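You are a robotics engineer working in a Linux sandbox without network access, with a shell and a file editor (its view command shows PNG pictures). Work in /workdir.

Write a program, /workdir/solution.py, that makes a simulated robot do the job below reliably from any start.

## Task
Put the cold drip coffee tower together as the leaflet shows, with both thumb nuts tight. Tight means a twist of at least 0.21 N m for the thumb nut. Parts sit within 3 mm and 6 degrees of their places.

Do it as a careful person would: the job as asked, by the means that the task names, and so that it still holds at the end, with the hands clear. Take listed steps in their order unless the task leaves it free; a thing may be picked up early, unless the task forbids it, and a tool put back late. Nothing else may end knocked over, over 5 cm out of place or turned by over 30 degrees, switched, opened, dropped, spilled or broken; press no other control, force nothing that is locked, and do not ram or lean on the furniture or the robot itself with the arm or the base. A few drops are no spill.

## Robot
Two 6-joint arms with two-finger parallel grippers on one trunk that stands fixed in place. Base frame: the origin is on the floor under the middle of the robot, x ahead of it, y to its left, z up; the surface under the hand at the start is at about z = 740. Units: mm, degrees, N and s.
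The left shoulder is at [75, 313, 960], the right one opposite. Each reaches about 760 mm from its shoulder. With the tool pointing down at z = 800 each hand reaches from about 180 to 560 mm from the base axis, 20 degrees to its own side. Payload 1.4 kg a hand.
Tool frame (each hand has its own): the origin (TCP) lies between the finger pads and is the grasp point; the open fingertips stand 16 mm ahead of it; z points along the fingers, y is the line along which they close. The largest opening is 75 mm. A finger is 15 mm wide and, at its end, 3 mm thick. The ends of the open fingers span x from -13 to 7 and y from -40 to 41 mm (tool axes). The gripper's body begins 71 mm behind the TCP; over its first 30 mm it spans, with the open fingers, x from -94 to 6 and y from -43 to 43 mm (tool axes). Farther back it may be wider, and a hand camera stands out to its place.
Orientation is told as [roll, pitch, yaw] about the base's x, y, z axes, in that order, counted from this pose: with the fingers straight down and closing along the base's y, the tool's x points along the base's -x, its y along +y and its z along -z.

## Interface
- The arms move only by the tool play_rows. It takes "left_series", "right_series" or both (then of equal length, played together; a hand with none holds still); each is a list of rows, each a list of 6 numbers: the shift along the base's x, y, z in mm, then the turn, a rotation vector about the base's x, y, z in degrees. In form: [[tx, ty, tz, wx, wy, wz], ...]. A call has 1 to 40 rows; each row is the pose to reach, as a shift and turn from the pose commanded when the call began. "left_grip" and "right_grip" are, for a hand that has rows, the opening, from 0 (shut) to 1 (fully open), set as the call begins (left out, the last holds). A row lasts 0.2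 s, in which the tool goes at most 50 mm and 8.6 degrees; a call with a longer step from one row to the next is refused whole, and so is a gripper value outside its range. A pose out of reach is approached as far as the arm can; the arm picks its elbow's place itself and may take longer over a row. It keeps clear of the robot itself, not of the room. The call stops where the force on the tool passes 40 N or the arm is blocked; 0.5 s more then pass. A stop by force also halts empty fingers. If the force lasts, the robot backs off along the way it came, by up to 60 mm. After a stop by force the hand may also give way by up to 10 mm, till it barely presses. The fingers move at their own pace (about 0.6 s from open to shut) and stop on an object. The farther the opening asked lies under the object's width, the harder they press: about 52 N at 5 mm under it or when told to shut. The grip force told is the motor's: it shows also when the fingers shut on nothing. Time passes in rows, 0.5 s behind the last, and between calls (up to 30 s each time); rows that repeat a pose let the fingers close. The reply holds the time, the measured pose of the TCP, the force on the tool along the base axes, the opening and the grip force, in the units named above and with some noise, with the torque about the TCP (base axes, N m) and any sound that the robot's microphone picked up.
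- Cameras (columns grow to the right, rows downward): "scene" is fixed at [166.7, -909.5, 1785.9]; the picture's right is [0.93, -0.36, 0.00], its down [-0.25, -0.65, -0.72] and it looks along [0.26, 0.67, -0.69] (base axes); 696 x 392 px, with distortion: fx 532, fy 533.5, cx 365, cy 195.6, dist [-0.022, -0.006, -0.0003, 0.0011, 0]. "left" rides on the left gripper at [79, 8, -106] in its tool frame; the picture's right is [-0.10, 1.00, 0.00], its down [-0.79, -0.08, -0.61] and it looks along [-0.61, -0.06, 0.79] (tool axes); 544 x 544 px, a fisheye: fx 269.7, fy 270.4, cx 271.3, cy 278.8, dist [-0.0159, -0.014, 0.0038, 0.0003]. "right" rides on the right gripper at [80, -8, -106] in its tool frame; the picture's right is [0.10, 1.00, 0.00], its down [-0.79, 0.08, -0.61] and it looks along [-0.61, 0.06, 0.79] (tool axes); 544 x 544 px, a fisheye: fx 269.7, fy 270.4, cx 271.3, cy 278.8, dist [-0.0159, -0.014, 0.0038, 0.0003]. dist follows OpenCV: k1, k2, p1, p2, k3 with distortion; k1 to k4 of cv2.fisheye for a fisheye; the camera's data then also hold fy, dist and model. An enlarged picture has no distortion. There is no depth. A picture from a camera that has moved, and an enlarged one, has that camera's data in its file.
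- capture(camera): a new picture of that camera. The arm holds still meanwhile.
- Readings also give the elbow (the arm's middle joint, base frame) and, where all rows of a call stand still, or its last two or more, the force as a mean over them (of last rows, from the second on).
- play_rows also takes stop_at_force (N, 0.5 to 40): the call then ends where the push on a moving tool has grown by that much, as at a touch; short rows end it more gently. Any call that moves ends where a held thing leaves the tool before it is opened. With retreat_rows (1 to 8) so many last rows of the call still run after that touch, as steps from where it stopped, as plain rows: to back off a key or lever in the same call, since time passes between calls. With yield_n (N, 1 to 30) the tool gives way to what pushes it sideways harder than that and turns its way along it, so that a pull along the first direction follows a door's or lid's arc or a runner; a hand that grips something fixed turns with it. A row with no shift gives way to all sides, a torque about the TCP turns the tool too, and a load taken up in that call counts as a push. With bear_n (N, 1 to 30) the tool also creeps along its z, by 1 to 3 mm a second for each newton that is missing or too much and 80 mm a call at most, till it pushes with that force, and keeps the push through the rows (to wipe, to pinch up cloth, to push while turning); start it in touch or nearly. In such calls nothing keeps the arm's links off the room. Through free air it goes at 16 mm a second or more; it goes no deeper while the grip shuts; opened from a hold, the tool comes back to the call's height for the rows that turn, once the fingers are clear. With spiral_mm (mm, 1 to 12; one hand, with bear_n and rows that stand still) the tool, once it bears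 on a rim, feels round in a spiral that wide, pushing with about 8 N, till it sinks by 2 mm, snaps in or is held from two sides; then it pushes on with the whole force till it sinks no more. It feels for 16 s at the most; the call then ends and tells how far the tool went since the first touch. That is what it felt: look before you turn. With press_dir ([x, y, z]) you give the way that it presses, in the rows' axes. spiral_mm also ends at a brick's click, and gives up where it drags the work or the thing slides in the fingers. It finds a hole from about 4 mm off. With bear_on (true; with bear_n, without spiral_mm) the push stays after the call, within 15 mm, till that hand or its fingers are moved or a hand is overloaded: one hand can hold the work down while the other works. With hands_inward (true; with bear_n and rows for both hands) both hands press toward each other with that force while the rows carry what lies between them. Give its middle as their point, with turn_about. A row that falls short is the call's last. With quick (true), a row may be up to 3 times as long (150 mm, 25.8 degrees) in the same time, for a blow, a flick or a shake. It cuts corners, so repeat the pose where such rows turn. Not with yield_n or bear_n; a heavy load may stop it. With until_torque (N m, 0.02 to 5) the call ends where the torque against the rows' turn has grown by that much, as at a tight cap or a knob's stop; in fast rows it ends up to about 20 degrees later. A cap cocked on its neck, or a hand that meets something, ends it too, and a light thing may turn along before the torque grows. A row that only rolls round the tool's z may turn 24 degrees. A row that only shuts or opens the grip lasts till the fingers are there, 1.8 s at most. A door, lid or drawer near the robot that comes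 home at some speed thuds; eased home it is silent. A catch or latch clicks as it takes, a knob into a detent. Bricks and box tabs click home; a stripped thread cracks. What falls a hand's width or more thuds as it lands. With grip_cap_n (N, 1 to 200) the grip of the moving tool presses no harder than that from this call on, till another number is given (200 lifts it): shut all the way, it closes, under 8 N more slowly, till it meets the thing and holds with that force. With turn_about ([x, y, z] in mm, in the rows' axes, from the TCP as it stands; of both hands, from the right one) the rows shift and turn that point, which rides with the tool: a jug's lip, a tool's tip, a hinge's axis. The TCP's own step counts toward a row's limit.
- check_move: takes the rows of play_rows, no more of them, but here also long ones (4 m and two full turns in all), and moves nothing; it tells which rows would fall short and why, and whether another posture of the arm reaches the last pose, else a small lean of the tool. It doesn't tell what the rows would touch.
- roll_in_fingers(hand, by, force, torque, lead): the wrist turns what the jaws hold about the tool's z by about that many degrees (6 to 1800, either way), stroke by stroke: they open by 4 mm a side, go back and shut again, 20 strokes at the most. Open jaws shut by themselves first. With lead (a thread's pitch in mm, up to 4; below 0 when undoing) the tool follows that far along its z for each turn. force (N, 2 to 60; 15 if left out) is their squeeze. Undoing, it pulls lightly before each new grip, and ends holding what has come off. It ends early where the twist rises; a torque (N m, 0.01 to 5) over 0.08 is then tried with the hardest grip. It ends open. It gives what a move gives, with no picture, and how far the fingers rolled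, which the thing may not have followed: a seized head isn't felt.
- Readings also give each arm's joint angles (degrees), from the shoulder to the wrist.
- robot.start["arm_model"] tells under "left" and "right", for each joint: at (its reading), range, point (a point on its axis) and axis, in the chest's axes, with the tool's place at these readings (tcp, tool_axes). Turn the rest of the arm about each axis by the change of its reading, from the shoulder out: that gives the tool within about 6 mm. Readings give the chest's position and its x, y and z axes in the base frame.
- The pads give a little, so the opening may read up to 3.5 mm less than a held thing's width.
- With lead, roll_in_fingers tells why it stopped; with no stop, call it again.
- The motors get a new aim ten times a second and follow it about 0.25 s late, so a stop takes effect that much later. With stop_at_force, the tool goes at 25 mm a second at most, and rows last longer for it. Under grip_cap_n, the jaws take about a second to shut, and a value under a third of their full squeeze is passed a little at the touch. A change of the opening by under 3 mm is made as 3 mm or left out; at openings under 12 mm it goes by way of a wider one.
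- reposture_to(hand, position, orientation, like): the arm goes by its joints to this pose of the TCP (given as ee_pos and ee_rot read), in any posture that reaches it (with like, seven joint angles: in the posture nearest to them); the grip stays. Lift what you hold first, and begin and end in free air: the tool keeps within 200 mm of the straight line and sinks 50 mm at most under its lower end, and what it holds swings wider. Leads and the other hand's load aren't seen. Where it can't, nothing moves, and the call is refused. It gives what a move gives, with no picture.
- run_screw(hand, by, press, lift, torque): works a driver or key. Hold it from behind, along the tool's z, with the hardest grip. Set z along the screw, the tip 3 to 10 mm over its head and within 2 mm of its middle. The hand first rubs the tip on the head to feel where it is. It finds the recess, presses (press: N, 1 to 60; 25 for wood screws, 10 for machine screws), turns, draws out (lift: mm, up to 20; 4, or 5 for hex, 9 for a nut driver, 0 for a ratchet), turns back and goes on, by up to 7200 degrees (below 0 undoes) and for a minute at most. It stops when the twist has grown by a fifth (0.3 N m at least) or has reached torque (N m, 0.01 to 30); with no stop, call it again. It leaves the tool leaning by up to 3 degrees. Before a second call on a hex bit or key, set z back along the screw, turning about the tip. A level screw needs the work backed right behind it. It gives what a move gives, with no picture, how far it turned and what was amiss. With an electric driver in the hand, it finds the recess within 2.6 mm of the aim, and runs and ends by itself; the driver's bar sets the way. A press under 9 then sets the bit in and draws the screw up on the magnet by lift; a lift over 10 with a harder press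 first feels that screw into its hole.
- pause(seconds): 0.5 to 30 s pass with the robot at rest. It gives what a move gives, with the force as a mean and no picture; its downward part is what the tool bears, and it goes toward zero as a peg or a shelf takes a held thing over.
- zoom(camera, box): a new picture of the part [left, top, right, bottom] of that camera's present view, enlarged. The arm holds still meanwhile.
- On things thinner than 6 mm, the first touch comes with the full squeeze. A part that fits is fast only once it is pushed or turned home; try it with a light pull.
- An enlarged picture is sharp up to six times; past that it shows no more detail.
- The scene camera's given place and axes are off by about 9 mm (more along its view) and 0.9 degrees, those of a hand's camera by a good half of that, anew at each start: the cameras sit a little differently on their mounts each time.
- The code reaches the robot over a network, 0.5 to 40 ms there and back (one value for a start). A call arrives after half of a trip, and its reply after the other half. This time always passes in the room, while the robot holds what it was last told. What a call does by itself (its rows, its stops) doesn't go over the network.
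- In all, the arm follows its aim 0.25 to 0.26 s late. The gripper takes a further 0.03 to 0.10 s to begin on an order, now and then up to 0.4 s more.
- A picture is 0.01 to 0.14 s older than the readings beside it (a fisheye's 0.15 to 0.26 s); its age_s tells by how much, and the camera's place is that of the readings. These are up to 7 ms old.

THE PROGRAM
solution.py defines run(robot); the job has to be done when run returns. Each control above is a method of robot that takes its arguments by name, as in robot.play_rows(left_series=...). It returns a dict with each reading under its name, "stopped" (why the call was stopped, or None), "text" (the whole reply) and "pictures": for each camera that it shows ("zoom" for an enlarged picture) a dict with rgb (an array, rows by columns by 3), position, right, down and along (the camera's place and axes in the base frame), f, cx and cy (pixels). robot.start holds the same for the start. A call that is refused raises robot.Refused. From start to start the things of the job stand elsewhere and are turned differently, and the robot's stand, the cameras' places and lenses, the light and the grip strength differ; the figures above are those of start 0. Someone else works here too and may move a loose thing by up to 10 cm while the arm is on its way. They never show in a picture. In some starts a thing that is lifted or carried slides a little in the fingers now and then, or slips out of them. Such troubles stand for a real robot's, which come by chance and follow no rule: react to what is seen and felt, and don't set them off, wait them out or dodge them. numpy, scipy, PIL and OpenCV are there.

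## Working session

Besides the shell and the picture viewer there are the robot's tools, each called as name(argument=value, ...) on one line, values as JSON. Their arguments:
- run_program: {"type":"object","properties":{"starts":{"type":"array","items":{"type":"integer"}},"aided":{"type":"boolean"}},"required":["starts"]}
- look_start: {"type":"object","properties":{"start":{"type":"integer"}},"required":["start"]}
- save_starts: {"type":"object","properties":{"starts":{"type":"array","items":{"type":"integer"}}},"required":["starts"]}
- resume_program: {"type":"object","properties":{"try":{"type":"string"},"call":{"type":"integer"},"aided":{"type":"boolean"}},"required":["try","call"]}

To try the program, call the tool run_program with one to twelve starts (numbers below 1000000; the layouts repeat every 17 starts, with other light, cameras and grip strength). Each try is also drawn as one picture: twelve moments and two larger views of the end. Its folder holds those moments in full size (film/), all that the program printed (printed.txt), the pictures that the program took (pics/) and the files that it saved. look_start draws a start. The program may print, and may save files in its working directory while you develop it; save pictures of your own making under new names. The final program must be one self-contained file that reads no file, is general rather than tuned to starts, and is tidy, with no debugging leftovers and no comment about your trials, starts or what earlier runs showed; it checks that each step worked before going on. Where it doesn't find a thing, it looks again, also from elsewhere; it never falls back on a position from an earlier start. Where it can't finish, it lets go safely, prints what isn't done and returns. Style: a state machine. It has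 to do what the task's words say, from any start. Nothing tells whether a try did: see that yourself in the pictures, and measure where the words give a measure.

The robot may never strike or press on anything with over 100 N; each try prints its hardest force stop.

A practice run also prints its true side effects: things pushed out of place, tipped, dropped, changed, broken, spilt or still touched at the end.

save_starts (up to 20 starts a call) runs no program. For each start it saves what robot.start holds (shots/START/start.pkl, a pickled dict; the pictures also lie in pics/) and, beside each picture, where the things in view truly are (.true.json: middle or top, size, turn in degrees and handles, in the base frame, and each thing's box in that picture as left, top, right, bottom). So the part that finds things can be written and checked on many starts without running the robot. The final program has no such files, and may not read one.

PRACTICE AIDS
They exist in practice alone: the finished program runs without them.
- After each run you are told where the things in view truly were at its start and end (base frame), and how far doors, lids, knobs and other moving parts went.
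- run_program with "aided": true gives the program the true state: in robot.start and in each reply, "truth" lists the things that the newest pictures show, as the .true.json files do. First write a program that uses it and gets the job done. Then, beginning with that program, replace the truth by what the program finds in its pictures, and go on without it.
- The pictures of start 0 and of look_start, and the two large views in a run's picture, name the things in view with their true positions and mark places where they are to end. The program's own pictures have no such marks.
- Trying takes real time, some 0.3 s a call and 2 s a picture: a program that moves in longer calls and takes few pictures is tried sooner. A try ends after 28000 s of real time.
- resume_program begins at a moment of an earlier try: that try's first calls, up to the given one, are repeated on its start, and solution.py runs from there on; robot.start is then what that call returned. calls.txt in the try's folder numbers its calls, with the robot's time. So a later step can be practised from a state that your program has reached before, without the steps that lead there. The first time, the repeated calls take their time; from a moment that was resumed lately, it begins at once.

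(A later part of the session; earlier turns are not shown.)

```bash
cd /workdir && wc -l src/*.py && cat src/00_head.py src/10_geometry.py src/20_shapes.py
```

```text
    14 src/00_head.py
   120 src/10_geometry.py
   263 src/20_shapes.py
   246 src/30_camera.py
   254 src/35_finder.py
   280 src/40_arm.py
   249 src/50_room.py
   220 src/55_grips.py
   224 src/60_eyes.py
   293 src/70_hands.py
   137 src/75_base.py
   114 src/80_nuts.py
   403 src/90_job.py
  2817 total
"""Puts the cold drip coffee tower together as its leaflet shows."""
from collections import namedtuple
from copy import copy
from enum import Enum, auto
from functools import lru_cache
from operator import itemgetter

import cv2
import numpy as np
from scipy.spatial import ConvexHull
from scipy.spatial.transform import Rotation

cv2.setNumThreads(1)
first = itemgetter(0)
# ----------------------------------------------------------------------------------------------
# Rigid motions. Lengths are mm, angles degrees, poses 4 x 4 matrices (or stacks of them).
# ----------------------------------------------------------------------------------------------

EX, EY, UP = np.eye(3)


def dot(a, b):
    return np.einsum("...i,...i->...", a, b)


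def cross(a, b):
    a, b = np.asarray(a), np.asarray(b)
    return a[..., [1, 2, 0]] * b[..., [2, 0, 1]] - a[..., [2, 0, 1]] * b[..., [1, 2, 0]]


def norm(v):
    return np.sqrt(dot(v, v))


def unit(v):
    return v / np.maximum(norm(v), 1e-9)[..., None]


def turn(vector):
    """The rotation matrix of a rotation vector."""
    vector = np.radians(np.asarray(vector, float))
    return Rotation.from_rotvec(vector.reshape(-1, 3)).as_matrix().reshape(vector.shape + (3,))


def turn_vector(matrix):
    flat = Rotation.from_matrix(matrix.reshape(-1, 3, 3)).as_rotvec()
    return np.degrees(flat).reshape(matrix.shape[:-1])


def turn_onto(a, b):
    """The shortest rotation that takes direction a to direction b."""
    axis = cross(a, b)
    angle = np.degrees(np.arctan2(norm(axis), dot(a, b)))
    axis = np.where(norm(axis)[..., None] > 1e-9, axis, cross(a, [0.6, 0.8, 1e-3]))
    return turn(unit(axis) * angle[..., None])


def angle_between(a, b):
    return np.degrees(np.arctan2(norm(cross(a, b)), dot(a, b)))


def pose(rotation=np.eye(3), place=(0.0, 0.0, 0.0)):
    rotation, place = np.asarray(rotation, float), np.asarray(place, float)
    result = np.zeros(np.broadcast_shapes(rotation.shape[:-2], place.shape[:-1]) + (4, 4))
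    result[..., :3, :3], result[..., :3, 3], result[..., 3, 3] = rotation, place, 1.0
    return result


def shift(x, y=None, z=None):
    return pose(place=x if y is None else np.stack(np.broadcast_arrays(x, y, z), -1))


def spin(angle, axis=UP):
    return pose(turn(np.multiply.outer(angle, axis)))


def inverse(p):
    back = np.swapaxes(p[..., :3, :3], -1, -2)
    return pose(back, -(back @ p[..., :3, 3:])[..., 0])


def apply(p, points):
    """Points (n, 3) or one point, moved by a pose or by each of a stack of poses."""
    points = np.asarray(points, float)
    if points.ndim == 1:
        return p[..., :3, :3] @ points + p[..., :3, 3]
    return points @ np.swapaxes(p[..., :3, :3], -1, -2) + p[..., None, :3, 3]


def nudged(p, step, about=(0.0, 0.0, 0.0)):
    """p shifted by step[:3] and turned by step[3:] about its own point `about`."""
    step = np.asarray(step, float)
    rotation = turn(step[..., 3:]) @ p[..., :3, :3]
    return pose(rotation, apply(p, about) + step[..., :3] - rotation @ np.asarray(about, float))


def difference(p, q, about=(0.0, 0.0, 0.0)):
    """The step by which nudged() takes q to p."""
    rotation = p[..., :3, :3] @ np.swapaxes(q[..., :3, :3], -1, -2)
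    return np.concatenate([apply(p, about) - apply(q, about), turn_vector(rotation)], -1)


def blend(p, q, share):
    return nudged(p, np.multiply.outer(share, difference(q, p)))


def drawn_back(tool, distance):
    return tool @ shift(0, 0, -np.asarray(distance, float))


def raised(place, height):
    return shift(0, 0, np.asarray(height, float)) @ place


def heading(v):
    return np.degrees(np.arctan2(v[..., 1], v[..., 0]))


def wrapped(angle, period=360.0):
    return (angle + period / 2) % period - period / 2


def grid(*axes):
    """All combinations of the given values, one a row."""
    return np.stack(np.meshgrid(*axes, indexing="ij"), -1).reshape(-1, len(axes)).astype(float)


def spaced(low, high, step):
    return np.linspace(low, high, int(np.ceil((high - low) / step)) + 1)


def circle(count):
    angle = np.arange(count) * 2 * np.pi / count
    return np.stack([np.cos(angle), np.sin(angle), 0 * angle], 1)
# ----------------------------------------------------------------------------------------------
# The shapes of the things. Each has its origin in the middle of its underside.
# ----------------------------------------------------------------------------------------------

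TABLE = 740.0
BOARD_THICKNESS = 8.0
PLATE, ROD_X, ROD_TOP, SPIGOT = 22.0, 72.0, 226.0, 22.0

Outline = namedtuple("Outline", "points along outward weight")


class Shape:
    """The edges that a camera may see on a thing, and the tubes and boxes that it fills."""

    def __init__(self, name, colour):
        self.name, self.colour = name, colour
        self.edges, self.tubes, self.boxes, self.skin = [], [], [], []

    def edge(self, points, along, face, other_face, rounding, weight, crease):
        """Points where two faces meet. crease is their weight when both faces are in sight."""
        inward = (face + other_face) / (1 + dot(face, other_face))[..., None]
        columns = np.broadcast_arrays(points - rounding * inward, along, face, other_face,
                                      np.array([rounding, weight, crease], float))
        self.edges.append(np.hstack(columns))
        return self

    def line(self, start, end, face, other_face, rounding=0.0, weight=1.0, crease=1.0, step=5.0):
        start, end = np.array(start, float), np.array(end, float)
        count = max(2, int(norm(end - start) / step))
        points = start + np.outer((np.arange(count) + 0.5) / count, end - start)
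        return self.edge(points, unit(end - start), face, other_face, rounding, weight, crease)

    def ring(self, radius, z, slopes, rounding=0.0, weight=1.0, crease=0.5, x=0.0):
        """A round edge. slopes tell where its faces look: 0 outward, 90 up, 180 inward."""
        out = circle(int(np.clip(radius * 2.4, 16, 56)))
        faces = [out * np.cos(a) + UP * np.sin(a) for a in np.radians(slopes)]
        return self.edge(out * radius + [x, 0, z], cross(UP, out), *faces, rounding, weight,
                         crease)

    def tube(self, bore, radius, low, high, rounding=0.5, weight=1.0, foot=0.5, rim=1.0, x=0.0,
             step=2.5):
        """foot and rim tell how plainly its lower and its upper edge show."""
        self.tubes.append((x, bore, radius, low, high))
        self.ring(radius, high, (0, 90), rounding, weight * rim, weight * rim * 0.4, x)
        self.ring(radius, low, (-90, 0), rounding, weight * foot, weight * foot * 0.4, x)
        if bore:
            self.ring(bore, high, (90, 180), rounding / 2, weight * 0.6, weight * 0.4, x)
            self.ring(bore, low, (180, 270), rounding / 2, weight * 0.3, weight * 0.2, x)
        for way in (UP, -UP):
            self.line([x, 0, low + rounding + 0.5], [x, 0, high - rounding - 0.5], 0 * UP, 0 * UP,
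                      radius, weight, 0.0, step)
            self.edges[-1][:, 3:6] = way
        around = circle(max(4, int(radius)))
        self.skin += [around * radius + [x, 0, z] for z in spaced(low, high, 7)]
        self.skin += [circle(int(r) + 1) * r + [x, 0, z] for z in (low, high)
                      for r in np.arange(bore, radius - 5, 8)]
        return self

    def box(self, length, width, high, rounding, foot, crease):
        size = np.array([length / 2, width / 2, high])
        self.boxes.append((size * [-1, -1, 0], size))
        corners = size * [[1, 1, 1], [-1, 1, 1], [-1, -1, 1], [1, -1, 1]]
        faces = [EY, -EX, -EY, EX]
        step = max(5.0, length / 40)
        for i, (a, b) in enumerate(zip(corners, np.roll(corners, -1, 0))):
            inset, down = unit(b - a) * 2, UP * high
            self.line(a + inset, b - inset, faces[i], UP, rounding, 1.0, crease, step)
            self.line(a + inset - down, b - inset - down, faces[i], -UP, rounding, foot,
                      foot * crease, step)
            self.line(b - down + 2 * UP, b - 2 * UP, faces[i], faces[i - 3], rounding, 1, crease, 3)
        inner = grid(*(spaced(low, top, 9) for low, top in zip(*self.boxes[-1])))
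        self.skin.append(inner[np.any((np.abs(inner) > size - 0.1), 1)])
        return self

    def done(self, middle, core):
        """core: points that show the thing's colour from whichever side it is seen."""
        self.edges, self.skin = np.vstack(self.edges), np.vstack(self.skin)
        self.middle, self.core = UP * middle, np.array(core, float)
        self.radius = norm(self.skin - self.middle).max()
        self.height = self.skin[:, 2].max()
        self.round = not self.boxes
        return self

    def joined(self, other, offset):
        """This shape with another one fixed on it."""
        shape = copy(self)
        shape.edges = np.vstack([self.edges, other.edges + np.r_[offset, np.zeros(12)]])
        shape.skin = np.vstack([self.skin, other.skin + offset])
        shape.boxes = self.boxes + [(low + offset, high + offset) for low, high in other.boxes]
        shape.tubes = self.tubes + [tuple(np.add(tube, [offset[0], 0, 0, offset[2], offset[2]]))
                                    for tube in other.tubes]
        return shape

    def distance(self, points):
        """How far points lie outside the thing."""
        gaps = [np.max(np.maximum(low - points, points - high), -1) for low, high in self.boxes]
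        for x, bore, radius, low, high in self.tubes:
            off, z = np.hypot(points[..., 0] - x, points[..., 1]), points[..., 2]
            side = np.maximum(off - radius, bore - off) if bore else off - radius
            gaps.append(np.maximum(side, np.maximum(low - z, z - high)))
        return np.min(gaps, 0)

    def hides(self, points, eye, grown=0.0):
        """Which of the points the thing hides from the eye."""
        length, ray = norm(eye - points), unit(eye - points) + 1e-9

        def between(start, way, low, high):
            a, b = (low - start) / way, (high - start) / way
            return np.minimum(a, b), np.maximum(a, b)

        def within(start, radius):
            a, b = dot(ray[:, :2], ray[:, :2]), dot(start, ray[:, :2])
            half = np.sqrt(np.maximum(b * b - a * (dot(start, start) - radius ** 2), 0))
            return (-b - half) / a, (-b + half) / a

        hidden = np.zeros(len(points), bool)
        for x, bore, radius, low, high in self.tubes:
            start = points[:, :2] - [x, 0]
            a, b = between(points[:, 2], ray[:, 2], low - grown, high + grown)
            c, d = within(start, radius + grown)
            enter, leave = np.maximum(np.maximum(a, c), 1), np.minimum(np.minimum(b, d), length)
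            inside = np.maximum(leave - enter, 0)
            if bore:
                c, d = within(start, bore - grown)
                inside -= np.maximum(np.minimum(leave, d) - np.maximum(enter, c), 0)
            hidden |= inside > 0.2
        for low, high in self.boxes:
            a, b = between(points, ray, low - grown + 0.5, high + grown - 0.5)
            hidden |= np.minimum(b.min(1), length) - np.maximum(a.max(1), 1) > 0.2
        return hidden

    def outline(self, eye):
        """The edges that are in sight from the eye, which is given in the thing's own axes."""
        centre, along, face, other_face, rest = np.split(self.edges, 5, 1)
        rounding, weight, crease = rest.T
        sight, both = eye - centre, face + other_face
        shown, other_shown = dot(sight, face) > 0, dot(sight, other_face) > 0
        outward = unit(cross(along, sight))
        outward *= np.where(dot(outward, both) < 0, -1, 1)[:, None]
        across = sight - along * dot(sight, along)[:, None]
        lean = np.minimum(rounding / norm(across), 1)[:, None]
        grazed = outward * np.sqrt(1 - lean ** 2) + unit(across) * lean
        folded = shown & other_shown
        points = centre + rounding[:, None] * np.where(folded[:, None], unit(both), grazed)
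        weight = np.where(folded, crease, weight) * (shown | other_shown | (norm(both) == 0))
        keep = np.flatnonzero(weight > 0)
        keep = keep[~self.hides(points[keep], eye, -0.45)]
        return Outline(points[keep], along[keep], outward[keep], weight[keep])


def rings_of(radii, heights, count=6):
    return np.vstack([circle(count) * r + UP * z for r in radii for z in heights])


def base_shape():
    shape = Shape("base", "walnut").box(200, 110, PLATE, 2.6, 0.0, 0.3)
    shape.tube(28.8, 35.4, PLATE - 1, PLATE + 7.4, 1.1, 0.7, 0.0)
    shape.ring(35.4, PLATE, (-1, 1), weight=0).ring(28.8, PLATE, (179, 181), weight=0)
    for x in (-ROD_X, ROD_X):
        shape.tube(0, 4, PLATE + 2, ROD_TOP - 3, 0.0, foot=0, rim=0, x=x, step=4.0)
        shape.ring(3, ROD_TOP, (0, 90), 0.2, 2, 1, x).ring(4, ROD_TOP - 8, (-1, 1), 0, 0, 2, x)
        shape.skin.append(circle(4) * 3 + [x, 0, ROD_TOP])
    return shape.done(60, grid([-88, -52, 52, 88], [-42, -15, 15, 42], [PLATE]))


def shelf_shape():
    shape = Shape("shelf", "walnut").box(180, 56, 12, 0.6, 0.15, 0.5)
    for x, radius in ((-ROD_X, 4.6), (0, 19.5), (ROD_X, 4.6)):
        shape.ring(radius, 12, (90, 180), 0.0, 1.0, 0.7, x)
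        shape.ring(radius, 0, (180, 270), 0.0, 0.0, 0.0, x)
    return shape.done(6, grid([-82, -55, -32, 32, 55, 82], [-19, 19], [6]))


def beaker_shape(name, colour, radius, height):
    shape = Shape(name, colour).tube(0, 18.45, 1.5, SPIGOT, 0.0, foot=0).tube(0, 17, 0, 2, weight=0)
    shape.ring(18.45, 1.5, (-45, 0), crease=0.3).ring(17, 0, (-90, -45), crease=0.3)
    shape.tube(0, radius, SPIGOT, 26, 0.1, foot=1, rim=0).ring(radius, 26.4, (-1, 1), 0, 0, 0.5)
    shape.tube(radius - 3, radius, 26, height, 0.6, foot=0)
    return shape.done(height / 2 + 4, rings_of([radius - 8], [26, height / 2 + 8, height - 8]))


BASE = base_shape()
SHELF = shelf_shape()
BOARD = (Shape("board", "tan").box(220, 270, BOARD_THICKNESS, 0.6, 0.5, 0.3)
         .done(4, grid(spaced(-96, 96, 48), spaced(-120, 120, 48), [BOARD_THICKNESS])))
SLEEVE = (Shape("sleeve", "black").tube(4.9, 10, 0, 86, 1.0)
          .done(43, rings_of([5], spaced(8, 78, 14), 3)))
PEG = Shape("peg", "tan").tube(0, 5, 0, 18).done(9, [[0, 0, 9]])
NUT = (Shape("thumb nut", "brass").tube(4.6, 9.2, 0, 4.8, 0.3, 0.5, 1.0)
       .tube(4.6, 13.8, 4.3, 15.6, 0.7, foot=1.0, step=1.5).done(9, rings_of([9.5], [7, 13])))
CARAFE = (Shape("carafe", "red").tube(0, 26, 0, 2, weight=0).tube(0, 27.7, 1.5, 41, 0.8, rim=0)
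          .tube(24.6, 28.1, 40.5, 51, 0.0, 1.5, 1.0).tube(24.6, 27.7, 50.5, 66, 0.3, foot=0.0)
          .done(33, rings_of([28], [46], 16)))
CUP = beaker_shape("filter cup", "cream", 26, 56)
TANK = beaker_shape("tank", "blue", 28, 82)
SIEVE = (Shape("sieve", "black").tube(0, 22.2, 0, 3.5, 0.3).tube(0, 2.5, 3, 33, 0.0, 1.0, 0.0, step=2)
         .tube(0, 7, 32.5, 48, 2.0, 2.0, 1.0, step=1.5).done(20, rings_of([3.5], [38, 44], 4)))
LID = (Shape("lid", "walnut").tube(0, 24.3, 0, 5.5, 0.5, 0.5).tube(0, 28.8, 5, 13.5, 2.0, foot=1.0)
       .tube(0, 9, 13, 30.2, 5.0, 0.7, 0.0, step=1.5).done(13, rings_of([12, 22], [10], 8)))
PARTS = [CARAFE, TANK, SHELF, SHELF, SLEEVE, SLEEVE, SLEEVE, SLEEVE, LID, NUT, NUT, SIEVE, CUP]


# The hand, as convex pieces in the tool's axes.

FULL_OPENING = 75.0
FINGER_TIP = 16.0


@lru_cache(maxsize=None)
def hand_pieces(opening):
    """The corners of the fingers, the body, the motor, the camera's stick and the camera."""
    tip = [(6, 16, 3), (-5, 16, 3), (-21, 0, 4), (-55, -24, 9), (8, -24, 10)]
    root = [(8, -20, 9), (-55, -24, 9), (-95, -36, 9), (-95, -47, 20), (8, -47, 22)]
    pieces = [np.array([(x, side * (opening / 2 + y), z) for x, z, thick in corners
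                        for y in (0, thick)], float) for side in (1, -1) for corners in (tip, root)]
    half = max(44, opening / 2 + 22)
    pieces.append(grid([-95, 8], [-half, half], [-72, -45]))
    pieces.append(grid([-95, -15], [-44, 44], [-101, -72]))
    pieces.append(np.vstack([circle(8) * 33 + [-44, 0, z] for z in (-200, -72)]))
    pieces.append(grid([-15, 72], [-14, 14], [-122, -109]))
    pieces.append(grid([72, 98], [-20, 20], [-127, -101]))
    return pieces


@lru_cache(maxsize=None)
def hand_planes(opening):
    """The faces of all pieces as rows (normal, offset), and the first row of each piece."""
    planes = [np.unique(ConvexHull(piece).equations.round(5), axis=0)
              for piece in hand_pieces(opening)]
    return np.vstack(planes), np.cumsum([0] + [len(rows) for rows in planes[:-1]])


def hand_hides(points, eye, tool, opening):
    """Which of the points a hand hides from the eye, which may be its own camera."""
    back = inverse(tool)
    points, eye = apply(back, points), apply(back, eye)
    to_hand, own = np.array([-10, 0, -80]) - eye, norm(eye - [80, 0, -106]) < 30
    ray = unit(points - eye)
    near = ray @ [-122, 0, -74] > -12 if own else norm(cross(ray, to_hand)) < 145
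    hidden = np.zeros(len(points), bool)
    if near.any():
        planes, firsts = hand_planes(round(opening))
        at_eye = (planes[:, :3] @ eye + planes[:, 3] - 1.5)[:, None]
        at_point = planes[:, :3] @ points[near].T + planes[:, 3:] - 1.5
        crossing = at_eye / (at_eye - at_point + 1e-9)
        enter = np.maximum.reduceat(np.where(at_point < at_eye, crossing, 0), firsts)
        leave = np.minimum.reduceat(np.where(at_point >= at_eye, crossing, 1), firsts)
        hidden[near] = (np.maximum(enter, 0) < np.minimum(leave, 1))[:-3 if own else None].any(0)
    return hidden


def finger_shape(opening):
    """The edges of the fingers' ends that their own camera sees."""
    shape = Shape("fingers", "black")
    edges = [((6, 3.1, 15), (8.2, 5.9, -12)), ((8.5, 6.1, -14), (8.5, 8.6, -20)),
             ((6, 0.6, 16), (6, 2.5, 16)), ((5, 0, 16), (-4.2, 0, 16)),
             ((-6, 0, 15.1), (-21, 0, -2.1))]
    for side in (1, -1):
        for ends in edges:
            start, end = (np.array(ends) + EY * opening / 2) * [1, side, 1]
            shape.line(start, end, 0 * UP, 0 * UP, step=norm(end - start) / 8.5)
            shape.skin.append([start, end])
    return shape.done(8, [[0, 0, 0]])
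```

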